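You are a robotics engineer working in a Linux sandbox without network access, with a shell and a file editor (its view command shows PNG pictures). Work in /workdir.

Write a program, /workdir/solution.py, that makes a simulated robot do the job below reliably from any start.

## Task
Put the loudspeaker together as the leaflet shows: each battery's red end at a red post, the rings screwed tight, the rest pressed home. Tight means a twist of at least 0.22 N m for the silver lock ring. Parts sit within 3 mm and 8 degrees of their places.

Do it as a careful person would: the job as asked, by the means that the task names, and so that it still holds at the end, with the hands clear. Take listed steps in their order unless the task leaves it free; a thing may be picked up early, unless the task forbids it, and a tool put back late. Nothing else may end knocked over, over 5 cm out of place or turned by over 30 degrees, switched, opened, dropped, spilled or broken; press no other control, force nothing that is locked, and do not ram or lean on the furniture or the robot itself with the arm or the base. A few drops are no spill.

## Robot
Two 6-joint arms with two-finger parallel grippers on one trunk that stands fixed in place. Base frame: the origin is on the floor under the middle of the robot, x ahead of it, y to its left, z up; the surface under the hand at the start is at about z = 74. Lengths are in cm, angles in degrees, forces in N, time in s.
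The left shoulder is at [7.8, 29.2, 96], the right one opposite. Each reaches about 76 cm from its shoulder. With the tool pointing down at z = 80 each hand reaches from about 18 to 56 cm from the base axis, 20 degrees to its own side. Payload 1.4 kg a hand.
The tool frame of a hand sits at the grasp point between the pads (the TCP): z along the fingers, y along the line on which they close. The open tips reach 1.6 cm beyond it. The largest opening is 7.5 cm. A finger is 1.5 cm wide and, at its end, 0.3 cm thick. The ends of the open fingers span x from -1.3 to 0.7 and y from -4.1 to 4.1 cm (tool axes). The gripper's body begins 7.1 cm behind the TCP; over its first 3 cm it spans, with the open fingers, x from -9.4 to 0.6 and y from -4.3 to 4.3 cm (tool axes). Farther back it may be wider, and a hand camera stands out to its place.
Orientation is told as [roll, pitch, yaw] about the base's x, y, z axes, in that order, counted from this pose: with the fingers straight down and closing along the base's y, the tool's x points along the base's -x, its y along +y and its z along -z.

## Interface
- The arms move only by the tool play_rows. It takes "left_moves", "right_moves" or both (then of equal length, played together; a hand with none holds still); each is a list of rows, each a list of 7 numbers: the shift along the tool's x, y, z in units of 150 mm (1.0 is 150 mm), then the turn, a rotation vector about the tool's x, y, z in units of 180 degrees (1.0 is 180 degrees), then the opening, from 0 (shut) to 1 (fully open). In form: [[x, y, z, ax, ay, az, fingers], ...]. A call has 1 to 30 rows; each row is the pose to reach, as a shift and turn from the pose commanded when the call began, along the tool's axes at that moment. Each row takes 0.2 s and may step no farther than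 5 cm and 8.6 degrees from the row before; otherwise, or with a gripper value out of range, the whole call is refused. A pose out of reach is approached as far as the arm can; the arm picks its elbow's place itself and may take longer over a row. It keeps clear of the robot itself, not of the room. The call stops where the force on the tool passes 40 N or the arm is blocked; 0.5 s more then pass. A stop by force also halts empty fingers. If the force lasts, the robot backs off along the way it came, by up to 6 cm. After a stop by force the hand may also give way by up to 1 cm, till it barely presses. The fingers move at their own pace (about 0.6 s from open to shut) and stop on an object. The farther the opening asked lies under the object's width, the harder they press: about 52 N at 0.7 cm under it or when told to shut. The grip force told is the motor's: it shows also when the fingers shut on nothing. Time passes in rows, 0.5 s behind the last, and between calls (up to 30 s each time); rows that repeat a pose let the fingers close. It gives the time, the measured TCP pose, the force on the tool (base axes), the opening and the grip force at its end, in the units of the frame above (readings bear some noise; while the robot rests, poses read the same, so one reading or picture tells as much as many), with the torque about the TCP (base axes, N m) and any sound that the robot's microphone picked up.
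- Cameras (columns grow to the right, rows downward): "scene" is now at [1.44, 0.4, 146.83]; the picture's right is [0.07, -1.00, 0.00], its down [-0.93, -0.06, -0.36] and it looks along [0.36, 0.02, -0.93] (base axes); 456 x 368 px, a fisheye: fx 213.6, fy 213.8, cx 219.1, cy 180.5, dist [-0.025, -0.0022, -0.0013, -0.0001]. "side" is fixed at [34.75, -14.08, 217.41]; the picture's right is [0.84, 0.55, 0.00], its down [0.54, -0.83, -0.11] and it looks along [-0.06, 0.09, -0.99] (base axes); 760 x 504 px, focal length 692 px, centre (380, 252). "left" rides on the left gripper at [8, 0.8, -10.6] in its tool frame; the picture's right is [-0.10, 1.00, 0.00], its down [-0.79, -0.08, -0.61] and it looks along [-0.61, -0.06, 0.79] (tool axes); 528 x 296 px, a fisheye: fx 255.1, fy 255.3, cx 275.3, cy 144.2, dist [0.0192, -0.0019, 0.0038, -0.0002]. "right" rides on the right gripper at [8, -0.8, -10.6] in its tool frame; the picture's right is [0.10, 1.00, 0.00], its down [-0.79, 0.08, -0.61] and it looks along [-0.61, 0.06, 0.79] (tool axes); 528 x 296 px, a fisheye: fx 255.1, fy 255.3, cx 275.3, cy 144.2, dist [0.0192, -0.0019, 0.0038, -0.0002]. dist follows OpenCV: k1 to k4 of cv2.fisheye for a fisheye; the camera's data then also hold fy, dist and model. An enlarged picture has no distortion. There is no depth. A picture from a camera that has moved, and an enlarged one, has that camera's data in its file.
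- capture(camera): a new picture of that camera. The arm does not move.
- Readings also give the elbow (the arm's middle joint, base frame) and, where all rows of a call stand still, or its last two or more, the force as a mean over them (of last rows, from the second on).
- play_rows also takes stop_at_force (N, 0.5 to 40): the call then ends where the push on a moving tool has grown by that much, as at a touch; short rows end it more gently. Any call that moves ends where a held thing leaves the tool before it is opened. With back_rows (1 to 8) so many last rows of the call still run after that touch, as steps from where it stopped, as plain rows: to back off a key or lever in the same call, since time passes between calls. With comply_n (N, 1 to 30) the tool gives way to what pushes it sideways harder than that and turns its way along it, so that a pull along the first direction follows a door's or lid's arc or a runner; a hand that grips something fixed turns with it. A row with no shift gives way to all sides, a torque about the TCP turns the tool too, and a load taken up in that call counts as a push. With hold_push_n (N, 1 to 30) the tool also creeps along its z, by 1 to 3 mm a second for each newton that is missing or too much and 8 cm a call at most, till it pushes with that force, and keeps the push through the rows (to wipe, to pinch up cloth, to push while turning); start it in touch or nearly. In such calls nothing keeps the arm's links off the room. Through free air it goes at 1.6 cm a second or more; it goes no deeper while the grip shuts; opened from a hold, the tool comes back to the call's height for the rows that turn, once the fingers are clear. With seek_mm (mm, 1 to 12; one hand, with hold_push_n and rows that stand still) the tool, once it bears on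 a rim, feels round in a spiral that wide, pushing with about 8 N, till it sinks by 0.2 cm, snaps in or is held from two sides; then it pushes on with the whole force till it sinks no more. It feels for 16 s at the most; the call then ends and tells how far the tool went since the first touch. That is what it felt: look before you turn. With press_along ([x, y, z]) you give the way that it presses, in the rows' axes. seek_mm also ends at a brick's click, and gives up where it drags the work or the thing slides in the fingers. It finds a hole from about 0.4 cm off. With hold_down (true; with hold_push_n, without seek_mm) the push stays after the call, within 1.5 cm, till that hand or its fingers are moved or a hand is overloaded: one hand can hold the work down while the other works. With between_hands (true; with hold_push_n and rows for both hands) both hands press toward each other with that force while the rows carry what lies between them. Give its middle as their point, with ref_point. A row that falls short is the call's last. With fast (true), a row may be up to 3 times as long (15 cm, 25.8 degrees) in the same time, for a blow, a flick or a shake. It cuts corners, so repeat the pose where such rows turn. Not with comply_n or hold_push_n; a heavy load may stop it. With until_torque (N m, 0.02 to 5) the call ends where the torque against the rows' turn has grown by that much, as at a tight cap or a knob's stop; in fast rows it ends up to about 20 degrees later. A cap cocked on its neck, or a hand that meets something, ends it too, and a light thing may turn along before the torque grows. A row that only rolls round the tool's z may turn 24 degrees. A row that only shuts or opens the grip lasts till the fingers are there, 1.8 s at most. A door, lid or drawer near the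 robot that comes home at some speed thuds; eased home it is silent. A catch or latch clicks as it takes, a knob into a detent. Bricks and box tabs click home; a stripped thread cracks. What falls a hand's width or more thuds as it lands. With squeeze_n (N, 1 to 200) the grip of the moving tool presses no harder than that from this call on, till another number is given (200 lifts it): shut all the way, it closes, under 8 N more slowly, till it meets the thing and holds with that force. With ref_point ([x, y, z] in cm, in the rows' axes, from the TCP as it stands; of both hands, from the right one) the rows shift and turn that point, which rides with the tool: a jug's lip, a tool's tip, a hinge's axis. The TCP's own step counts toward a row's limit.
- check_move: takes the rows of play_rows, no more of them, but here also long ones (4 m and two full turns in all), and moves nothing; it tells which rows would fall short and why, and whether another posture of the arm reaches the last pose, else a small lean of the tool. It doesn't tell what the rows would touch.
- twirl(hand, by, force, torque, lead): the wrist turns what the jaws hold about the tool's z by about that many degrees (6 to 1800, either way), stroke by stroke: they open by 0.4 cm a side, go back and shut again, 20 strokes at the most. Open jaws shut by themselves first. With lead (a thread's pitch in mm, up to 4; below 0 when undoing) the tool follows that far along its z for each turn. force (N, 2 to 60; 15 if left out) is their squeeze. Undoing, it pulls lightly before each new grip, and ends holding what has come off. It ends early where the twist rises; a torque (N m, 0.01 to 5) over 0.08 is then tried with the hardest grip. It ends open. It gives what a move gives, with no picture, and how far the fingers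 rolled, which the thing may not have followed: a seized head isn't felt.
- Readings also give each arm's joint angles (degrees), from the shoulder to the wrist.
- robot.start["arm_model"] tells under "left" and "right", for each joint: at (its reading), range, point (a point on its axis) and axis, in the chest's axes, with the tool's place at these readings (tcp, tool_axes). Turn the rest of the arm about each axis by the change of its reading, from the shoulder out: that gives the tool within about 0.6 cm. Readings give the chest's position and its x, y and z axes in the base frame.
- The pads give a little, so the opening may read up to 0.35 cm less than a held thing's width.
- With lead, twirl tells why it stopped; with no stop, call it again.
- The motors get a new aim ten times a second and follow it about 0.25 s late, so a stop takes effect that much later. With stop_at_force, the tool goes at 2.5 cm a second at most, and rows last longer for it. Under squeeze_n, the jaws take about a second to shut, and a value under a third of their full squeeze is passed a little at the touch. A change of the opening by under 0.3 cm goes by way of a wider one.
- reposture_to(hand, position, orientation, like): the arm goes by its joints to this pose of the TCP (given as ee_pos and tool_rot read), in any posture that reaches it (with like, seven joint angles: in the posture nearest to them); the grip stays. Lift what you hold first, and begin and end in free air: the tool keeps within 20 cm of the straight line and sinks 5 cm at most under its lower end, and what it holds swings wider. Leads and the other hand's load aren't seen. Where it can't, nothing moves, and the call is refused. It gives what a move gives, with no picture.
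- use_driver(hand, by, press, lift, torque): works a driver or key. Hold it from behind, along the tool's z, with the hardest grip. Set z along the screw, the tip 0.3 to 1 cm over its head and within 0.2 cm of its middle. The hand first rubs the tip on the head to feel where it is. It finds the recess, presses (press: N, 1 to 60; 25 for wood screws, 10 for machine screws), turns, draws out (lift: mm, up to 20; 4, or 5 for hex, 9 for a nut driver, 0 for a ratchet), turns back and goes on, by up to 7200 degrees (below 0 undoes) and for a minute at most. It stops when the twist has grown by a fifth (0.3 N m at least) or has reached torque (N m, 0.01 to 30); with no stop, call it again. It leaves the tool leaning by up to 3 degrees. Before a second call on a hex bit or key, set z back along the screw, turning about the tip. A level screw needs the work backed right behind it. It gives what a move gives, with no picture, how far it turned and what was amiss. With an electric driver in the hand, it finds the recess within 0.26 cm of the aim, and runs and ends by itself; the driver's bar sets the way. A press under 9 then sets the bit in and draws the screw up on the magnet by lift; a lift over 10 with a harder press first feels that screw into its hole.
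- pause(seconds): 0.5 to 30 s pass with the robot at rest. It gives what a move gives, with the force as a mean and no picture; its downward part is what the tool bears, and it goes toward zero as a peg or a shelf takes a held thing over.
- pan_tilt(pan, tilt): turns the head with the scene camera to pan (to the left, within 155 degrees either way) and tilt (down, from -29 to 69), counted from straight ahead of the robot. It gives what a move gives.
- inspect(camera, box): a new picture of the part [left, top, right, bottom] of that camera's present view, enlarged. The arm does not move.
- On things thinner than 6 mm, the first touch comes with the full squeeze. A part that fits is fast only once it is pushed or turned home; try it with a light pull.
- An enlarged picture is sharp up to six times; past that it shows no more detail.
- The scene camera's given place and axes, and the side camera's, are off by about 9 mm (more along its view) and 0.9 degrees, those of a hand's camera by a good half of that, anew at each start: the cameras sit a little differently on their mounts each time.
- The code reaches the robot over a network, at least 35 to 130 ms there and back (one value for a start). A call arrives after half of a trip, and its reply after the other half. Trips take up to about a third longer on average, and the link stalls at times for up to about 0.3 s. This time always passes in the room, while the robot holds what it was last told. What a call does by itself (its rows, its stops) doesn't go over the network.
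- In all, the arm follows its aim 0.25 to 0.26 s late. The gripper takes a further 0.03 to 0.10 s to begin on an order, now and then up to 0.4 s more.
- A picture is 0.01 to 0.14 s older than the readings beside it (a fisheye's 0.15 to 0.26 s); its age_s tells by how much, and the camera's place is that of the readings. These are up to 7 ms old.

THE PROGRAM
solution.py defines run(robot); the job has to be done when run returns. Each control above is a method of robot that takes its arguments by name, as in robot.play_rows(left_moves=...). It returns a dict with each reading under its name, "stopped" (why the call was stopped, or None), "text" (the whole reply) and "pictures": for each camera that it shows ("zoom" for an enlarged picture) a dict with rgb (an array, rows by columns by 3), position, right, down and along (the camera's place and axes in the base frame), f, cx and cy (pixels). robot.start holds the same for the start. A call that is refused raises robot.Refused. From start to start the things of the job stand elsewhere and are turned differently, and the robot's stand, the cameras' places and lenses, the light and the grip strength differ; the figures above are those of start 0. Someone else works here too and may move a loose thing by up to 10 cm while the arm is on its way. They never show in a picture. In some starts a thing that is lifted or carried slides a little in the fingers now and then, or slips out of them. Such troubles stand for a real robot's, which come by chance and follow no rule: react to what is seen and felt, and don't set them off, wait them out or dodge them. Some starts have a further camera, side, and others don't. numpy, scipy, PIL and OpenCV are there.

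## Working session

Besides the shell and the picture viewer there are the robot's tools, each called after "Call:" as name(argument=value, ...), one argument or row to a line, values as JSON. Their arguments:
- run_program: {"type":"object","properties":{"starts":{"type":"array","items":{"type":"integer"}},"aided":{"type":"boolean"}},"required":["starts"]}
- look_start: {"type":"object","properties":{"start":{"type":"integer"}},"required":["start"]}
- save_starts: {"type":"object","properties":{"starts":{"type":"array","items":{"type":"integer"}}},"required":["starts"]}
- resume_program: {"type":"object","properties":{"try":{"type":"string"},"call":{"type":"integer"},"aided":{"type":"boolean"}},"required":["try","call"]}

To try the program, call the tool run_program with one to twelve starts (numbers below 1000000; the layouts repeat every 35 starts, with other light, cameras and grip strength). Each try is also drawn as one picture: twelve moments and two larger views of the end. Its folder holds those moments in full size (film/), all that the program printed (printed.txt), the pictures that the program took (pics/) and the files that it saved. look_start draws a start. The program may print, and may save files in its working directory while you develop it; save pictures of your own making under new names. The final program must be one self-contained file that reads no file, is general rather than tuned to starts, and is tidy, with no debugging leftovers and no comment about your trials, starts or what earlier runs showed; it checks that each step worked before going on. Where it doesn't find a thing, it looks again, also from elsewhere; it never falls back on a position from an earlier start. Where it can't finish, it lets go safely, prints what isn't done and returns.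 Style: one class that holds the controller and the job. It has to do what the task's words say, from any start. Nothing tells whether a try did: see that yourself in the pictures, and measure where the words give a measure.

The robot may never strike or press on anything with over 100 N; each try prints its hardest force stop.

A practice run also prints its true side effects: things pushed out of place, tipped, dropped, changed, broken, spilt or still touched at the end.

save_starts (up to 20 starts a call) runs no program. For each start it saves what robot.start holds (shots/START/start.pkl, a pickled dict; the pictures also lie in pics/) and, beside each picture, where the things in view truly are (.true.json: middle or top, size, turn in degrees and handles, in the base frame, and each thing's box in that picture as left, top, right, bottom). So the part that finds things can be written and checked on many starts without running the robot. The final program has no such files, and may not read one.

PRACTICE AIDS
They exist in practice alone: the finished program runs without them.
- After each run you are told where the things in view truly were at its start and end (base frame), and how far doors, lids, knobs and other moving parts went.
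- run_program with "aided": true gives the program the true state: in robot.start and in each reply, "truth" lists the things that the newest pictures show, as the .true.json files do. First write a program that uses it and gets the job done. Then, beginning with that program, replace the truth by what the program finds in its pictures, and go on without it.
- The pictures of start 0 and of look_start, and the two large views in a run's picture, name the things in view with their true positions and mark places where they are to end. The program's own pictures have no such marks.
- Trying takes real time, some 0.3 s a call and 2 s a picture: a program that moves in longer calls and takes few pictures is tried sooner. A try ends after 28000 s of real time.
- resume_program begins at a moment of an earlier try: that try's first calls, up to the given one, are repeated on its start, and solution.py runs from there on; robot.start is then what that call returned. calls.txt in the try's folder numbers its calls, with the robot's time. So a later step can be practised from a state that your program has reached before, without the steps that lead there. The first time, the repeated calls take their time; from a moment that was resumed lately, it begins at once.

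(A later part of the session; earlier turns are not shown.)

```bash
cd /workdir; cat src/35_planning.py
```

```text
# ---------------------------------------------------------------- heights and clearance

CELL = 0.125
MAP_CORNER, MAP_SIZE = np.array([0.0, -70.0]), (760, 1120)
MARGINS = (0.04, 0.15, 0.3, 0.6, 1.2, 2.4)
CROWDING = (np.inf, 3.0, 1.0, 0.4, 0.15, 0.0)
PLATFORM_FRONT, PLATFORM_BOTTOM, PLATFORM_TOP = 16.9, 78.6, 85.4


def cells_of(points):
    cell = ((points[..., :2] - MAP_CORNER) / CELL).astype(np.int32)
    return cell[..., 0].clip(0, MAP_SIZE[0] - 1), cell[..., 1].clip(0, MAP_SIZE[1] - 1)


def widened(heights, radius):
    size = 2 * int(round(radius / CELL)) + 1
    return cv2.dilate(heights, cv2.getStructuringElement(cv2.MORPH_ELLIPSE, (size, size)))


def relief(ground, things):
    """Height maps of the ground with the things on it, one for each margin of safety."""
    sure, loose = ground.copy(), np.zeros_like(ground)
    for thing in things:
        points = apply(thing.pose, shape_of(thing.kind).skin)
        np.maximum.at(sure if thing.seated else loose, cells_of(points), points[:, 2])
    heights = np.maximum(sure, widened(loose, 0.25))
    return np.array([widened(heights, margin) + np.float32(margin) for margin in MARGINS])


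def gaps(heights, tools, points):
    """The least height of points, carried by each of a stack of tool poses, over a height map."""
    spots = np.einsum('nij,pj->npi', tools[:, :3, :3].astype(np.float32), points.astype(np.float32), optimize=True)
    spots += tools[:, None, :3, 3].astype(np.float32)
    return (spots[..., 2] - heights[cells_of(spots)]).min(1)


def crowding_cost(arm, maps, tools, narrow, wide):
    """How close the hand comes to anything at each pose; infinite where it would touch."""
    cost = np.zeros(len(tools))
    for points, spare in zip(hand_points(arm, narrow, wide), (0, 2)):
        near = np.flatnonzero(np.isfinite(cost))
        for level in range(4 - spare // 2, -1, -1):
            near = near[gaps(maps[level + spare], tools[near], points) < 0] if len(near) else near
            cost[near] += CROWDING[level]
    return cost


def body_clearances(hand, tools):
    """How far a hand keeps from the robot's platform, its trunk and its own shoulder."""
    x, y, z = np.moveaxis(tools[..., :3, :3] @ HAND_CORNERS.T + tools[..., :3, 3:], -2, 0)
    platform = np.max([x - PLATFORM_FRONT, z - PLATFORM_TOP - 0.6, PLATFORM_BOTTOM - z], 0)
    return np.array([platform, x - 5, np.hypot(x - 6, y - 30 * SIDES[hand]) - 7]).min(-1)


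def posture_cost(arm, tools):
    """How awkward each of a stack of tool poses is for an arm; infinite where it is out of reach."""
    true = solve_joints(arm.name, shift(-arm.errors[BASE]) @ tools)
    read = true - joint_errors(arm, true)
    room = np.minimum(read - JOINT_LOW, JOINT_HIGH - read)
    room[:, 2] = np.minimum(room[:, 2], true[:, 2] - JOINT_LOW[2])
    cost = np.sum((1 - room / [12, 12, 35, 12, 12, 25]).clip(0) ** 2 * [2, 2, 4, 2, 2, 2], -1)
    lean = np.degrees(np.arcsin(-tools[:, 2, 0].clip(-1, 1)))
    cost += ((lean - 12) / 22) ** 2 + (tools[:, 2, 1] / 0.3) ** 2 + ((12 - room[:, 2]) / 4).clip(0) ** 2
    cost[(room.min(-1) < 2) | (tools[:, 2, 2] > -0.45)] = np.inf
    near = np.flatnonzero(np.isfinite(cost) & (tools[:, 0, 3] < 42))
    clearance = np.minimum(body_clearances(arm.name, forward(arm.name, read[near])),
                           body_clearances(arm.name, tools[near]) + 1).min(0)
    cost[near] += np.where(clearance < 0.8, np.inf, np.interp(clearance, (0.8, 2.4, 4.5), (9, 1.5, 0)))
    return cost


def way_out(tools):
    """The direction in which the jaws leave a thing: as nearly upward as their faces allow."""
    closing = tools[..., :3, 1]
    return unit(Z - closing * closing[..., 2:])


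def blindness_cost(arm, maps, tools, above):
    """How deep the line from the camera, in the poses above, to the grasp runs through things or the platform."""
    eyes, aims = (above @ arm.mount)[:, :3, 3], tools[:, :3, 3] + tools[:, :3, 2]
    lines = aims + np.linspace(0.08, 0.95, 15)[:, None, None] * (eyes - aims)
    in_platform = np.minimum(PLATFORM_FRONT + 0.5 - lines[..., 0], PLATFORM_TOP - lines[..., 2])
    return 2.5 * (maps[0][cells_of(lines)] - lines[..., 2]).max(0).clip(0, 2) + 4 * in_platform.max(0).clip(0, 3)


def vantage(arm, tool, point):
    """A tool pose moved ahead, if need be, till the camera sees a point past the platform's edge."""
    eye = (tool @ arm.mount)[:3, 3]
    least = point[0] + (PLATFORM_FRONT + 0.6 - point[0]) * max((eye[2] - point[2]) / (PLATFORM_TOP - point[2]), 1)
    return shift(np.clip(least - eye[0], 0, 6) * X) @ tool


def mishap_cost(arm, tools):
    """What counts against poses like those in which the arm has met a setback in this step."""
    cost = np.zeros(len(tools))
    for pose in arm.mishaps:
        unlikeness = 3 - np.sum(tools[:, :3, :3] * pose[:3, :3], (1, 2))
        cost += 4 * np.exp(-unlikeness / 0.19) * (np.linalg.norm(tools[:, :3, 3] - pose[:3, 3], axis=1) < 9)
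    return cost


def stance_cost(arm, maps, tools, width, spare, fine=False):
    """The cost of working at each tool pose with the jaws `spare` wider than a thing.

    Fine work also shuns a straight elbow, with which small moves go astray.
    """
    above = tools.copy()
    above[:, :3, 3] += 2.5 * way_out(tools)
    cost = np.maximum(posture_cost(arm, tools), posture_cost(arm, above))
    able = np.flatnonzero(np.isfinite(cost))
    cost[able] += crowding_cost(arm, maps, tools[able], width, min(width + spare, 7.5))
    able = np.flatnonzero(np.isfinite(cost))
    cost[able] += blindness_cost(arm, maps, tools[able], above[able]) + mishap_cost(arm, tools[able])
    if fine:
        elbows = solve_joints(arm.name, shift(-arm.errors[BASE]) @ tools[able])[:, 2]
        cost[able] += ((-42 - elbows) / 9).clip(0) ** 2
    return cost


def end_on_cost(arm, kind, grasps):
    """What counts against grasps in which the camera looks along a small part's axis and so cannot see it tilt."""
    sights = unit(shape_of(kind).middle - (grasps.tools @ arm.mount)[:, :3, 3])
    return 4 * (1 - np.degrees(np.arccos(np.abs(sights[:, 2]))) / 32).clip(0) * (shape_of(kind).radius < 3.7)


def lip_cost(kind, grasps):
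    """What counts against grasps so deep that the fingertips land on the rim of the part's recess."""
    tips = gripper_points(4.7, 4.7)[0]
    lowest = (grasps.tools[:, 2, :3] @ tips.T).min(1) + grasps.tools[:, 2, 3]
    return np.interp(PARTS[kind].lip - lowest, (0, 0.12, 0.3), (0, 4, 12))


# ---------------------------------------------------------------- grasps

FINGERTIP = np.array([0.45, 0, 1.6])
ROLLS = 0, -8, 8, -16, 16, -24, 24
ATTITUDES = np.array([tool_attitude(*angles) for angles in product(range(-120, 121, 10), range(0, 61, 5), ROLLS)])
ODD_ATTITUDES = np.array([tool_attitude(*angles) for angles in product(range(-180, 180, 10), range(-40, 41, 5), ROLLS)]
                         + [tool_attitude(yaw, tilt) @ turn(Z, spin) for yaw, tilt, spin
                            in product(range(-72, 73, 6), range(44, 60, 3), range(-48, 49, 8))])


@lru_cache(None)
def grasps_of(kind):
    """Ways to hold a part: tool poses in its frame, with their widths and costs."""
    specks = shape_of(kind).specks
    tools, widths, costs = [], [], []
    for pinch in PARTS[kind].holds:
        across, along = pinch.reach
        patch = np.array([(x, 0, z) for x in np.linspace(-across, across, 15 if across else 1)
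                          for z in np.linspace(-along, along, 15)])
        for swung in range(-180, 180, 6 if len(pinch.frames) < 3 else 9):
            attitude = turn(Y, swung) @ TOOL_DOWN
            for tool, cost in pinches(attitude, patch, pinch.reach):
                for frame in pinch.frames:
                    local = apply(inverse(frame @ tool), specks)
                    beside = np.abs(local[:, 1]) - pinch.width / 2
                    if not np.any((beside > 0.08) & (beside < 2) & (depth_in_finger(local) > -0.15)):
                        tools.append(frame @ tool)
                        widths.append(pinch.width)
                        costs.append(1.5 * (cost + pinch.cost))
    return Record(tools=np.array(tools), widths=np.array(widths), costs=np.array(costs), rough=False)


def pinches(attitude, patch, reach):
    """Places of the tool, at one attitude, at which the pads cover enough of a patch."""
    found = {}
    for down in (Z, -Z, X, -X):
        ahead = -down @ attitude[:3, 2]
        if ahead < 0.55:
            continue
        aside = np.cross(Y, down)
        tip = attitude[:3, :3] @ [0.05 - 0.45 * down @ attitude[:3, 0], 0, 1.6]
        half, broad = np.abs(down)[[0, 2]] @ reach, np.abs(aside)[[0, 2]] @ reach
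        for offset in (0,) if broad < 1 else (0, broad - 0.6, 0.6 - broad):
            for depth in (0.3, 0.45, 0.6, 0.8, 1.1, 1.5):
                tool = shift(down * (half - depth) + aside * offset - tip) @ attitude
                local = apply(inverse(tool), patch)
                inside = depth_in_finger(local) * (local[:, 0] > -1.0)
                if inside.max() > 0.15 and depth < 2 * half + 0.85:
                    span = length(np.ptp(local[inside > 0.05], axis=0))
                    cost = 0.12 / inside.max() ** 2 * 0.5 + 0.5 / (span + 0.1) + 0.2 * abs(offset)
                    found[depth, offset, tuple(down)] = tool, cost
    return found.values()


def facing_axes(kind, closings):
    """For directions in a part's frame, the nearest ones along which jaws lie flat on it."""
    sideways = closings * [1, 1, 0]
    if len(PARTS[kind].spins) < 3:
        sideways *= np.abs(sideways) == np.abs(sideways).max(-1, keepdims=True)
    endwise = np.abs(closings[..., 2:]) > np.linalg.norm(sideways, axis=-1, keepdims=True)
    return unit(np.where(endwise, closings * Z, sideways))


def rough_grasps(arm, thing):
    """Grasps with the jaws askew to a part, for one that lies where no square grasp reaches."""
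    shape = shape_of(thing.kind)
    size, top = shape.high - shape.low, apply(thing.pose, shape.points)[:, 2].max()
    lengthwise = np.eye(3)[size.argmax()] * (size.max() - np.median(size)) / 2
    aims = apply(thing.pose, shape.middle + np.outer((0, -1, 1), lengthwise))
    aims = np.vstack([aims, np.maximum(aims, [-np.inf, -np.inf, top - 0.55])])
    tools = np.vstack([shift(aim) @ ODD_ATTITUDES @ shift(-0.1, 0, -1.3) for aim in aims])
    costs = np.repeat([6, 7, 7, 7.5, 8.5, 8.5], len(ODD_ATTITUDES))
    postures, tools = posture_cost(arm, tools), inverse(thing.pose) @ tools
    closings = tools[:, :3, 1]
    skew = np.degrees(np.arccos(np.sum(closings * facing_axes(thing.kind, closings), 1).clip(0, 1)))
    costs = costs + (skew / 16) ** 2
    best = np.argsort(postures + costs)[:min(3000, np.isfinite(postures).sum())]
    tools, costs = tools[best], costs[best]
    local = np.einsum('nji,npj->npi', tools[:, :3, :3], shape.specks - tools[:, None, :3, 3])
    sides = np.where(depth_in_finger(local) > -0.25, local[..., 1], np.nan)
    low, high = np.fmin.reduce(sides, 1), np.fmax.reduce(sides, 1)
    tools[:, :3, 3] += tools[:, :3, 1] * (low + high)[:, None] / 2
    fits = high - low < 6.2
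    return Record(tools=tools[fits], widths=np.ceil(5 * (high - low)[fits]) / 5, costs=costs[fits], rough=True)


def squared(kind, grip):
    """The pose of a part in the hand once the jaws have turned it square to them."""
    face = grip[:3, :3] @ facing_axes(kind, grip[1, :3])
    grip = shift(Z) @ swing(face, Y) @ shift(-Z) @ grip
    return shift(0, -apply(grip, shape_of(kind).middle)[1], 0) @ grip


# ---------------------------------------------------------------- seating

HANDY_SPOTS = [(33, 0), (44, 0), (34, 20), (34, -20), (46, 20), (46, -20)]
RESTING_UNDER = {'baffle': 'board', 'ring': 'woofer'}
DETOUR = 12.0
PATIENCE = 4500.0
NUDGES = [(0, 0), (0, 0), (0.13, 0), (-0.13, 0), (0, 0.1), (0, -0.1)]
SCREW_STEP, THREAD, TIGHT = 8, 730, 0.34


def open_way(grasps, costs):
    """A way that leaves it for later where the part is laid down."""
    return Record(grasps=grasps, costs=costs, poses=[None] * len(costs), final=np.zeros(len(costs), bool))


def rough_way(arm, thing):
    grasps = rough_grasps(arm, thing)
    return open_way(grasps, np.full(len(grasps.tools), 7.0))


def wiggles(force):
    """Rows of sideways force and of twist that work a caught part into its seat."""
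    steps = np.arange(24)
    sways = np.c_[np.cos(steps * np.pi / 4), np.sin(steps * np.pi / 4), 0.08 * np.sin(steps * np.pi / 4)]
    return [*(force * sways * np.minimum((steps + 5) / 21, 1)[:, None]), (0, 0, 0), (0, 0, 0)]


def deviation(kind, pose, seat):
    """How far a part is beside its seat and over it, and by how many degrees it is turned."""
    middle = shape_of(kind).middle
    off = apply(pose, middle) - apply(seat, middle)
    spins = PARTS[kind].spins
    degrees = angle(pose[:3, 2], seat[:3, 2]) if len(spins) > 2 else min(apart(pose, spun)[1] for spun in seat @ spins)
    return length(off[:2]), off[2], degrees


def nearly_seated(kind, pose, seat):
    aside, high, degrees = deviation(kind, pose, seat)
    return aside < 0.6 and high < max(PARTS[kind].entry, 0.5) and degrees < 15
```

```bash
cd /workdir; cat src/60_handling.py
```

```text
    # ------------------------------------------------------------ choosing grasps

    def stances(self, arm, kind, pose, grasps, spare, lifts=(0,), every=1, fine=False):
        """For each grasp of a part at a pose: the least cost, and the spun and lifted pose that has it."""
        spins = PARTS[kind].spins[::every if len(PARTS[kind].spins) > 2 else 1]
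        poses = np.array([shift(0, 0, lift) @ pose @ spin for lift in lifts for spin in spins])
        costs = np.full((len(grasps.tools), len(poses)), np.inf)
        downward = grasps.tools[:, :3, 2] @ poses[:, 2, :3].T < -0.5
        level = np.abs(grasps.tools[:, :3, 1] @ poses[:, 2, :3].T) < 0.6
        for width in np.unique(grasps.widths):
            rows, columns = np.nonzero(downward & level & (grasps.widths == width)[:, None])
            if len(rows):
                costs[rows, columns] = stance_cost(arm, self.maps, poses[columns] @ grasps.tools[rows], width, spare, fine)
        costs += np.repeat(np.array(lifts) * 2 + (np.array(lifts) > 0), len(spins))
        return costs.min(1), poses[costs.argmin(1)]

    def seat_ways(self, arm, kind, seat, grasps):
        """For each grasp: what it costs to put the part in its seat, and the pose at which it is let go."""
        lifts = np.unique(np.linspace(0, PARTS[kind].let_go, 4))
        costs, poses = self.stances(arm, kind, seat, grasps, 0.4, lifts, fine=True)
        crosswise = ((poses @ grasps.tools)[:, :3, 1] @ self.case.pose[:3, 0]) ** 2
        costs = 1.5 * costs + crosswise * shape_of(kind).radius / 2 + end_on_cost(arm, kind, grasps) + lip_cost(kind, grasps)
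        return Record(grasps=grasps, costs=costs, poses=poses, final=np.ones(len(costs), bool))

    def stopovers(self, thing):
        """Poses in which a part can be laid down on free, flat spots of the bench, or else where it lay."""
        kind, shape = thing.kind, shape_of(thing.kind)
        top, bottom = widened(self.maps[0], min(shape.radius, 4) + 2), -widened(-self.ground, min(shape.radius, 4) + 0.5)
        spots = PLAN_GRID[::4, ::4].reshape(-1, 3)
        spots = spots[((top - bottom)[cells_of(spots)] < 0.2) & (apply(inverse(self.case.pose), spots)[:, 0] > TABLE_EDGE + 7)]
        spots = np.unique([spots[np.linalg.norm(spots[:, :2] - aim, axis=1).argmin()] for aim in HANDY_SPOTS], axis=0)
        poses = []
        for pose in resting_poses(kind, 30):
            foot = apply(pose, shape.points)[:, 2].min()
            if foot > -2.85:
                poses += [shift(x, y, self.ground[cells_of(np.array([x, y]))] - foot) @ pose for x, y, _ in spots]
        footprints = [cells_of(apply(pose, shape.specks)) for pose in poses]
        return np.array([pose for pose, cells in zip(poses, footprints)
                         if self.maps[4][cells].max() - self.ground[cells].min() < MARGINS[4] + 0.2] or [thing.pose])

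    def stopover_ways(self, arm, thing, stopovers, grasps):
        """For each stopover and grasp: the cost of picking up, and the cost and pose of putting down.

        A part may be put down tilted about the jaws' axis, and then drops onto its base or its side:
        by a little, or by more if it is flat or lay on its head.
        """
        flat = thing.kind in FLAT_KINDS
        angles = np.array((0, -13, 13, -26, 26, -39, 39)[:7 if thing.pose[2, 2] < -0.6 else 5 if flat else 3])
        swings = np.array([shift(FINGERTIP) @ turn(Y, degrees) @ shift(-FINGERTIP) for degrees in angles])
        rises = flat * 0.75 * shape_of(thing.kind).high[0] * np.abs(np.sin(np.radians(angles)))
        found = [[self.stances(arm, thing.kind, pose, Record(tools=grasps.tools @ swung, widths=grasps.widths), 0.8, [rise], 2)
                  for pose in stopovers] for swung, rise in zip(swings, rises)]
        costs, poses = (np.array([[item[k] for item in row] for row in found]) for k in (0, 1))
        poses = poses @ (grasps.tools @ swings[:, None] @ np.linalg.inv(grasps.tools))[:, None]
        uprightness, at_rest = poses[..., 2, 2], stopovers[:, None, 2, 2]
        topples = np.where(at_rest > 0.9, flat & (uprightness > 0.85), (uprightness < at_rest - 0.2) & (uprightness > -0.44))
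        steep, odd = np.abs(angles)[:, None, None], np.array([[oddness(thing.kind, pose)] for pose in stopovers])
        putting = np.where((steep < 20) | topples, costs + 3 * np.sqrt(steep / 13) + 60 * odd, np.inf)
        best = putting.argmin(0)
        return costs[0], putting.min(0), np.take_along_axis(poses, best[None, ..., None, None], 0)[0]

    def add_detours(self, thing, ways):
        """Lowers the costs in each arm's ways to a seat by laying the part down and gripping it anew."""
        grasps, stopovers = grasps_of(thing.kind), self.stopovers(thing)
        stopovers = stopovers[stopovers[:, 2, 2] > -0.9]
        tables = [self.stopover_ways(arm, thing, stopovers, grasps) for arm in self.arms]
        for _ in range(3):
            onward = np.min([(picking + grasps.costs + way.costs).min(1) for (picking, _, _), way in zip(tables, ways)], 0)
            for (_, putting, poses), way in zip(tables, ways):
                costs = putting + onward[:, None] + DETOUR
                better = np.flatnonzero(costs.min(0) < way.costs)
                way.costs[better], way.final[better] = costs.min(0)[better], False
                way.poses[better] = poses[costs.argmin(0)[better], better]

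    def grasp_plan(self, arm, thing, way):
        """The cheapest grasp with which an arm can pick a part up and take it on its way."""
        grasps, able = way.grasps, np.flatnonzero(np.isfinite(way.costs))
        if not len(able):
            return Record(cost=np.inf)
        some = Record(tools=grasps.tools[able], widths=grasps.widths[able])
        picking, picks = self.stances(arm, thing.kind, thing.pose, some, 1.2, every=36 if grasps.rough else 1)
        total = picking + (grasps.costs + way.costs)[able]
        best = able[total.argmin()]
        return Record(cost=total.min(), arm=arm, thing=thing, way=way, grasp=grasps.tools[best], width=grasps.widths[best],
                      spin=inverse(thing.pose) @ picks[total.argmin()], place=way.poses[best], final=way.final[best])

    def best_plan(self, thing, ways):
        return min((self.grasp_plan(arm, thing, way) for arm, way in zip(self.arms, ways)), key=lambda plan: plan.cost)

    def fetch_plan(self, thing):
        """The easiest way to get hold of a part at all, in order to lay it down nearer."""
        self.remap(without=thing)
        stopovers, grasps = self.stopovers(thing), grasps_of(thing.kind)
        stopovers = stopovers[[oddness(thing.kind, pose) == 0 for pose in stopovers]]
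        square = [open_way(grasps, self.stopover_ways(arm, thing, stopovers, grasps)[1].min(0, initial=14) / 2)
                  for arm in self.arms]
        rough = [rough_way(arm, thing) for arm in self.arms]
        return min(self.best_plan(thing, square), self.best_plan(thing, rough), key=lambda plan: plan.cost)

    def neighbours(self, thing):
        """The loose parts that lie close enough to a part to be in the fingers' way, the nearest first."""
        def gap(other):
            return length(middle_of(other) - middle_of(thing)) - shape_of(other.kind).radius - shape_of(thing.kind).radius
        return sorted((other for other in self.things if not other.seated and other is not thing and gap(other) < 2.5), key=gap)

    def choose(self, kind, seat):
        """The best plan for bringing a loose part of a kind to a seat, or else for clearing the way to one.

        A part that lies on the case goes first.
        """
        grasps, plans = grasps_of(kind), []
        if not self.loose(kind):
            raise Setback(f'no {kind} is in sight')
        others = [other for name, other in self.steps if name == kind and other is not seat and not self.done(kind, other)]
        for thing in self.on_case(kind) or self.loose(kind):
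            self.remap(without=thing)
            ways = [self.seat_ways(arm, kind, seat, grasps) for arm in self.arms]
            plan = self.best_plan(thing, ways)
            elsewhere = [self.best_plan(thing, [self.seat_ways(arm, kind, other, grasps) for arm in self.arms]).cost
                         for other in others]
            plan.thing, plan.ways, plan.regret = thing, ways, min(plan.cost, 35) - min([*elsewhere, 35])
            plans.append(plan)
        for plan in sorted(plans, key=lambda plan: plan.regret):
            if plan.cost > 2 * DETOUR:
                fetch = self.fetch_plan(plan.thing)
                if not np.isfinite(fetch.cost):
                    continue
                if not fetch.way.grasps.rough and plan.cost > fetch.cost + DETOUR + 4:
                    self.add_detours(plan.thing, plan.ways)
                    plan = self.best_plan(plan.thing, plan.ways)
                return plan if plan.cost < fetch.cost + 6 * DETOUR else fetch
            return plan
        for neighbour in [other for plan in plans for other in self.neighbours(plan.thing)]:
            fetch = self.fetch_plan(neighbour)
            if np.isfinite(fetch.cost):
                return fetch
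        self.doubted += [(kind, middle_of(thing)) for thing in self.loose(kind)]
        raise Setback(f'the {kind} cannot be gripped as it lies')

    def shut_off_later(self, thing):
        """Tells whether a part will be much harder to reach once the steps before its own are done."""
        last = max(index for index, (kind, _) in enumerate(self.steps) if kind == thing.kind)
        built = [new_thing(kind, seat) for kind, seat in self.steps[:last]]
        gone = {kind for kind, _ in self.steps[:last]} - {thing.kind}
        others, costs = [other for other in self.things if other is not thing], []
        for things in others, built + [other for other in others if other.kind not in gone]:
            self.maps = relief(self.ground, things)
            costs.append(min(self.stances(arm, thing.kind, thing.pose, grasps_of(thing.kind), 1.2)[0].min() for arm in self.arms))
        self.remap()
        return costs[1] >= costs[0] + 3.5

    def present_grasp(self, arm):
        return Record(tools=inverse(arm.held.grip)[None], widths=np.array([arm.held.width]))

    # ------------------------------------------------------------ picking up and putting down

    def pinch(self, arm, width, rough):
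        """Shuts the jaws on a part, gently first so that it can settle between them.  Tells whether they hold it."""
        for squeeze, openings in (8, (width + 0.4, width + 0.4, width, 0.0, 0.0)), (200, (0.0, 0.0)):
            self.set_jaws(arm, *openings, squeeze_n=squeeze)
            if not max(width - 0.6 - 2.5 * rough, 0.15) < arm.width < width + 0.3 + 0.3 * rough:
                self.set_jaws(arm, min(width + 1.2, 7.5))
                return False
        return True

    def pick(self, plan):
        """Picks a part up.  Gives the plan as it was revised at close sight, or None if the part needs another."""
        arm, thing = plan.arm, plan.thing
        self.remap()
        self.engage(arm)
        above = self.raised(arm, thing.pose @ plan.spin @ plan.grasp, 5.0)
        self.travel(arm, vantage(arm, above, middle_of(thing)), min(plan.width + 2.0, 7.5))
        self.fix_on_thing(arm, thing, anew=True)
        self.remap(without=thing)
        expected, rough = plan.cost, plan.way.grasps.rough
        plan = self.grasp_plan(arm, thing, rough_way(arm, thing) if rough else plan.way)
        if plan.cost > expected + DETOUR:
            return None
        self.remap()
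        planned = thing.pose @ plan.spin @ plan.grasp
        self.travel(arm, self.raised(arm, shift(2.4 * way_out(planned)) @ planned, 0), min(plan.width + 1.2, 7.5))
        self.fix_on_thing(arm, thing)
        tool = thing.pose @ plan.spin @ plan.grasp
        if apart(tool, planned)[1] > 15:
            return None
        self.settle(arm, self.raised(arm, shift(2.0 * way_out(tool)) @ tool, 0), 0.28, 0.6, 4.0, tries=2)
        self.settle(arm, tool, 0.12, 0.09, 2.0)
        grip = inverse(true_tool(arm)) @ thing.pose @ plan.spin
        self.handled.add(thing.kind)
        if not self.pinch(arm, plan.width, rough):
            raise Setback(f'the grip on the {thing.kind} missed')
        arm.held, thing.width, self.fastened = thing, arm.width + 0.15 if rough else plan.width, False
        thing.grip = squared(thing.kind, grip) if rough else shift(0, -(grip @ plan.grasp)[1, 3], 0) @ grip
        self.remap()
        self.withdraw(arm, 2.5)
        self.fix_in_hand(arm)
        return plan

    def release(self, arm):
        """Opens the jaws as wide as there is room for, and takes the hand away."""
        thing, tool = arm.held, true_tool(arm)
        thing.pose, thing.grip, thing.spread = tool @ thing.grip, None, covariance(0.25, 5)
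        arm.held, above = None, (shift(0, 0, 0.35) @ tool)[None]
        roomy = [opening for opening in thing.width + np.array([0.9, 1.4])
                 if np.isfinite(crowding_cost(arm, self.maps, above, thing.width, opening + 0.5)[0])]
        self.set_jaws(arm, min(max(roomy, default=thing.width + 0.5), 7.5))
        self.withdraw(arm, 2.5)

    def put_down(self, arm, pose):
        """Sets the held part down on the bench and sees how it has come to rest."""
        thing = arm.held
        pose = grounded(thing.kind, pose, self.ground)
        tool, points = pose @ inverse(thing.grip), apply(pose, shape_of(thing.kind).points)
        foot = apply(inverse(tool), points[points[:, 2] < points[:, 2].min() + 0.1].mean(0))
        self.travel(arm, self.raised(arm, tool, 1.5))
        self.settle(arm, shift(0, 0, 1.2) @ tool, 0.3, 0.4, 2.5, foot)
        self.sink(arm, tool, foot, 2.0)
        self.ease(arm)
        self.release(arm)
        thing.pose = grounded(thing.kind, shift(middle_of(thing)) @ nearest_rest(thing.kind, pose), self.ground)
        thing.spread = covariance((0.5, 0.5, 0.05), (2, 2, 8))
        self.withdraw(arm, 2.0)
        self.fix_on_thing(arm, thing, anew=True)

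    def lay_down(self, arm):
        """Puts the held part on a handy spot, the right way up if the arm can."""
        thing, shape = arm.held, shape_of(arm.held.kind)
        self.remap()
        stopovers = self.stopovers(thing)
        _, costs, poses = self.stopover_ways(arm, thing, stopovers, self.present_grasp(arm))
        costs = costs[:, 0] + 100 * np.array([oddness(thing.kind, pose) for pose in stopovers])
        if costs.min() < 32:
            return self.put_down(arm, poses[costs.argmin(), 0])
        # No rest suits the grip: the part goes down as near to one as the hand can hold it.
        spots = np.unique(np.array([apply(pose, shape.middle)[:2] for pose in stopovers]).round(1), axis=0)
        poses = np.vstack([shift(*spot, MAT) @ ATTITUDES @ shift(-apply(thing.grip, shape.middle)) @ thing.grip for spot in spots])
        poses[:, 2, 3] += 0.5 - gaps(self.ground, poses, shape.specks)
        tools, tilts = poses @ inverse(thing.grip), np.degrees(np.arccos(poses[:, 2, 2].clip(-1, 1)))
        costs = np.min([np.abs(tilts - rest) / 3 + 160 * oddness(thing.kind, turn(X, rest)) for rest in PARTS[thing.kind].rests], 0)
        costs += np.minimum(stance_cost(arm, self.maps, tools, thing.width, 0.8), 40 + posture_cost(arm, tools))
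        self.put_down(arm, poses[costs.argmin()])

    # ------------------------------------------------------------ putting in

    def sink(self, arm, goal, point, limit, floor=-np.inf, rim=np.inf, snug=np.inf, frail=False):
        """Lets the tool down its line in `goal`, pushing harder, up to a limit, whenever it stalls.

        It ends at a snap, at the height `floor`, or early at a stall over the height `rim`, where it
        pushes hardly at all on something frail.  Stalled over `snug`, it wiggles.  Gives the height reached.
        """
        height, force = (apply(true_tool(arm), point) - apply(goal, point))[2], 0.0
        with suppress(Stopped):
            for _ in range(24):
                if self.fastened or force > limit or height < floor + 0.08:
                    break
                before, height = height, self.bear(arm, goal, point, force, min(0.4, max(height - floor, 0.1)))
                if before - height < 0.1 and not self.fastened:
                    caught = force >= 2 or (frail and height > rim)
                    if caught and height > snug:
                        sways = wiggles(1 + force / 3 if force else 0.8)
                        before, height = height, self.bear(arm, goal, point, max(force - 1, 0.7), 0.1, sways)
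                    if caught and height > rim:
                        break
                    if before - height < 0.15:
                        force += 2 + force // 4
                if before - height > 0.6:
                    force = min(force, 2)
        return height

    def observe(self, arm, seat):
        """Measures the kit and checks the grip in one picture."""
        thing, shape = arm.held, shape_of(arm.held.kind)
        target = apply(seat, shape.middle)
        view = self.hand_view(arm, (target + apply(true_tool(arm) @ thing.grip, shape.middle)) / 2, 12.0)
        fit = self.fit_in_hand(arm, view, False)
        slide, degrees = apart(thing.grip @ shift(shape.middle), fit.pose @ shift(shape.middle))
        if fit.support < 0.5 or slide > 0.12 or degrees * shape.radius > 8:
            self.fix_in_hand(arm)
        self.locate_hand(arm, view, target)

    def insert(self, arm, seat, place):
        """Sets the held part in its seat, or as far in as the fingers can follow it."""
        thing, spec, shape = arm.held, PARTS[arm.held.kind], shape_of(arm.held.kind)
        way = self.seat_ways(arm, thing.kind, seat, self.present_grasp(arm))
        place = way.poses[0] if np.isfinite(way.costs[0]) else place
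        lift = max((apply(place, shape.middle) - apply(seat, shape.middle))[2].round(2), 0)
        seat, aside = shift(0, 0, -lift) @ place, np.zeros(3)
        target = apply(seat, shape.middle) * [1, 1, 0] + apply(seat, shape.points)[:, 2].min() * Z
        foot = apply(inverse(seat), target)

        def tool_at(height):
            return shift(aside + height * Z) @ seat @ inverse(thing.grip)

        def offset():
            return apply(true_tool(arm) @ thing.grip, foot) - target

        def lined_up():
            """Settles where the shoulder alone will lower the part to its hole, and checks that by sight."""
            degrees = min(2.0, 9 / shape.radius), min(2.0, 9 / shape.radius), spec.twist
            for _ in range(3):
                goal = swung_up(arm, tool_at(spec.mouth), 0.8 + spec.entry - spec.mouth)
                self.settle(arm, goal, 0.04, 0.4, degrees, apply(thing.grip, foot))
                before = offset()
                self.observe(arm, seat)
                if length((offset() - before) * [1, 1, 0.3]) < 0.07:
                    break
            goal = swung_up(arm, tool_at(spec.mouth), offset()[2] - aside[2] - spec.mouth)
            return length(motion_between(apply(thing.grip, foot), goal, true_tool(arm))[:2]) < 0.3

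        def sunk(slack):
            """Works the part down, and tells by sound or sight whether it is in."""
            height = self.sink(arm, tool_at(0), apply(thing.grip, foot), spec.push, lift or -np.inf, rim, spec.snug, spec.frail)
            self.ease(arm, 1.5 * self.fastened)
            if self.fastened:
                return True
            self.observe(arm, seat)
            return (min(offset()[2], height + 0.15) < max(spec.snug, lift + 0.15) + slack
                    and length(offset()[:2]) < spec.play + slack / 2
                    and deviation(thing.kind, true_tool(arm) @ thing.grip, seat)[2] < spec.slant)

        rim, jams = max(spec.mouth - (0.55 if spec.frail else 0.25), 0.5), 0
        self.travel(arm, self.raised(arm, tool_at(spec.entry), 1.4))
        self.observe(arm, seat)
        for ahead, across in NUDGES:
            sight = unit(target - (true_tool(arm) @ arm.mount)[:3, 3])
            aside += ahead * unit(sight * [1, 1, 0]) + across * unit(np.cross(Z, sight))
            if not (lined_up() or lined_up()):
                raise Setback(f'the {thing.kind} cannot be lined up')
            self.touched = True
            self.lower(arm, offset()[2] - aside[2] - spec.mouth + min(0.45, spec.mouth - lift))
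            for slack in 0, 0.05, 0.1:
                if sunk(slack):
                    return
                if offset()[2] > rim or length(offset()[:2]) > 0.7:
                    break
            jams += spec.frail and offset()[2] < rim
            if jams > 1:
                break
            # The height at which the part stalled is known, so it tells the pictures' error along their sight.
            error = min(offset()[2] - spec.entry, offset()[2] - spec.mouth, key=abs)
            aside = sight * sight[2] / (sight[2] ** 2 + 0.45) * error * (abs(error) < 0.3)
            self.follow(arm, self.line(arm, shift(0, 0, spec.entry + 1.2 - offset()[2]) @ true_tool(arm), 3.0))
            self.renew_command(arm)
        raise Setback(f'the {thing.kind} does not go in')

    def measure_seated(self, arm, thing, seat):
        """Looks at a part that should be in its seat.  Gives how far it is aside, too high and tilted."""
        kind, shape, point = thing.kind, shape_of(thing.kind), middle_of(thing)
        view = self.hand_view(arm, point, 12.0)
        self.locate_hand(arm, view, point)
        view = self.hand_view(arm, point, shape.radius + 1.0) if shape.radius < 5 else view
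        view.pose = true_tool(arm) @ arm.mount
        edges_at = part_edges(kind, seat, self.seated())
        starts = [thing.pose] + [shift(0, 0, height) @ seat for height in (0, 0.35, 0.7)]
        fit = best_fit(view, edges_at, starts, covariance((0.1, 0.1, 0.3), 3), 0.15, shape.middle, seat, 0.7)
        if fit.support < 0.6:
            starts = [fit.pose, *leanings(kind, shift(0, 0, 0.4) @ seat, min(12, 40 / shape.radius))]
            fit = best_fit(view, edges_at, starts, covariance((0.2, 0.2, 0.4), 8), 0.15, shape.middle, seat, 0.7)
        if fit.support > 0.45:
            thing.pose = fit.pose
        elif not self.fastened and fit.length > 3 * shape.radius:
            self.look_nearby(arm, thing)
        return deviation(kind, thing.pose, seat)

    def look_nearby(self, arm, thing):
        """Finds a part near the seat that it has left, or else forgets it."""
        thing.spread = covariance((0.7, 0.7, 0.4), 10)
        try:
            self.fix_on_thing(arm, thing, anew=True, least=0.55)
        except Setback:
            self.forget(thing)
            self.doubted = []
            raise

    # ------------------------------------------------------------ pressing home

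    def press_plan(self, arm, pose, spot):
        """The easiest pose in which the fingertips of an arm rest on a spot of a part."""
        tools = ATTITUDES.copy()
        if spot.closing is not None:
            tools = tools[np.abs(tools[:, :3, 1] @ pose[:3, :3] @ spot.closing) > 0.96]
        tools[:, :3, 3] = apply(pose, spot.point) - tools[:, :3, :3] @ FINGERTIP
        costs = stance_cost(arm, self.maps, tools, spot.opening, 0, fine=True)
        costs += np.abs(tools[:, 2, 1]) * 10 * min(spot.opening, 1)
        return Record(cost=costs.min() + 2 * arm.parked, arm=arm, tool=tools[costs.argmin()])

    def hover(self, thing, seat, spot):
        """Brings the handier arm's fingertips over a spot of a part in its seat.  Gives the plan for pressing there."""
        self.remap(without=thing)
        plan = min((self.press_plan(arm, seat, spot) for arm in self.arms), key=lambda plan: plan.cost)
        self.remap()
        if not np.isfinite(plan.cost):
            raise Setback(f'the {thing.kind} cannot be reached in its place')
        plan.proud = max(deviation(thing.kind, thing.pose, seat)[1], 0)
        self.engage(plan.arm)
        self.travel(plan.arm, self.raised(plan.arm, plan.tool, plan.proud + 1.5), spot.opening)
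        return plan

    def press_home(self, thing, seat, spot, hard):
        """Pushes a part down with the fingertips till it snaps in; if `hard`, with wiggles.  Gives the arm that did it."""
        plan, point = self.hover(thing, seat, spot), apply(seat, spot.point)
        arm = plan.arm
        self.locate_hand(arm, self.hand_view(arm, point, 12), point)
        self.settle(arm, swung_up(arm, shift(0, 0, plan.proud) @ plan.tool, 0.7), 0.08, 0.35, 3, FINGERTIP)
        self.lower(arm, 1.1)
        limit = 20 if hard else 14
        if thing.kind in FLAT_KINDS and angle(thing.pose[:3, 2], Z) > 5:
            # One edge rests on the rim of the recess: the part has to slide downhill before it bears a push.
            downhill, limit = unit(thing.pose[:3, 2] * [1, 1, 0]), 7
            self.bear(arm, plan.tool, FINGERTIP, 3, 0.2, np.outer((0, 0, 0.8, 1.6, 2.4, 2.4, 2.4, 1.2, 0, 0), downhill))
        self.sink(arm, plan.tool, FINGERTIP, limit, -0.7, snug=-np.inf if hard else np.inf)
        self.ease(arm)
        self.withdraw(arm, 2.5)
        return arm

    # ------------------------------------------------------------ screwing

    def screw_plan(self, arm, seat):
        """The run of tool poses, clockwise round a ring, with which an arm turns it farthest."""
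        grasps, best = grasps_of('ring'), Record(cost=np.inf)
        poses = shift(seat[:3, 3]) @ np.array([turn(Z, degrees) for degrees in range(176, -180, -SCREW_STEP)])
        for grasp, cost in zip(grasps.tools, grasps.costs):
            if grasp[2, 2] < -0.55 and grasp[2, 0] < 0.05 and apply(grasp, FINGERTIP)[2] > 0.3:
                costs = stance_cost(arm, self.maps, poses @ grasp, 5.6, 1.6)
                for count in range(4, 19):
                    runs = np.convolve(np.minimum(costs, 1e6), np.ones(count) / count, 'valid') + cost + 30 / count
                    if runs.min() + arm.parked < min(best.cost, 1e3):
                        tools = shift(0, 0, 0.2) @ poses[runs.argmin():][:count] @ grasp
                        best = Record(cost=runs.min() + arm.parked, arm=arm, tools=tools)
        return best

    def grip_ring(self, arm, tool, squeeze):
        self.settle(arm, tool, 0.3, 0.25, 3, tries=1)
        self.set_jaws(arm, 0.0, 0.0, 0.0, 0.0, squeeze_n=squeeze)
        if not 5.0 < arm.width < 5.9:
            raise Setback('the grip on the ring missed')

    def turn_ring(self, arm, tools):
        """Takes the gripping hand through poses.  Gives the twist (N m) that the wrist bears at the end."""
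        self.follow(arm, tools, rest=2, free=False)
        lag = solve_joints(arm.name, arm.command) - arm.joints - lead_of(arm, arm.joints, arm.way)
        return lag[5] * STIFFNESS[5] / tools[-1][2, 2]

    def leave_ring(self, arm):
        self.ease(arm)
        self.set_jaws(arm, 7.2, 7.2)

    def run_down(self, arm, tools):
        """A long stroke with a light grip, which slips before the thread is in danger.  Gives its twist."""
        twist_at_end = TIGHT
        self.grip_ring(arm, tools[0], 13)
        with suppress(Stopped):
            twist_at_end = self.turn_ring(arm, shift(0, 0, -0.15) @ tools[1:])
        self.leave_ring(arm)
        self.follow(arm, tools[::-1], rest=1)
        return twist_at_end

    def tighten(self, arm, tool, centre, wanted):
        """A short stroke in small steps with a hard grip.  Tells whether the wanted twist was reached."""
        self.grip_ring(arm, tool, 45)
        start, degrees, borne = true_tool(arm), 0.0, 0.0
        while borne < wanted and degrees < 3 * SCREW_STEP:
            degrees += np.clip((wanted - borne) / 0.06, 1.5, 4)
            borne = self.turn_ring(arm, [motion_about(centre, np.radians([0, 0, 0, 0, 0, -degrees])) @ start])
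        self.leave_ring(arm)
        return borne >= wanted

    def screw_tight(self, ring, seat):
        """Runs a ring down its thread and tightens it.  Gives the arm that did it."""
        self.remap(without=ring)
        plan = min((self.screw_plan(arm, seat) for arm in self.arms), key=lambda plan: plan.cost)
        self.remap()
        if not np.isfinite(plan.cost):
            raise Setback('the ring cannot be turned')
        arm, centre, stroke = plan.arm, seat[:3, 3], SCREW_STEP * (len(plan.tools) - 1)
        self.engage(arm)
        for tool in plan.tools[-1], plan.tools[0]:
            self.travel(arm, self.raised(arm, tool, 2.2), 7.2)
            self.locate_hand(arm, self.hand_view(arm, centre, 12), centre)
        for _ in range(3 + 2 * THREAD // stroke):
            self.twists.append(self.run_down(arm, plan.tools))
            free, turned = np.clip(np.median(self.twists[:4]), 0.08, 0.2), stroke * len(self.twists)
            if turned > THREAD + 40 or (turned > THREAD / 2 and self.twists[-1] > free + 0.15):
                if self.tighten(arm, plan.tools[0], centre, free + TIGHT):
                    self.fastened = True
                    self.withdraw(arm, 2.5)
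                    return arm
        raise Setback('the ring does not get tight')
```

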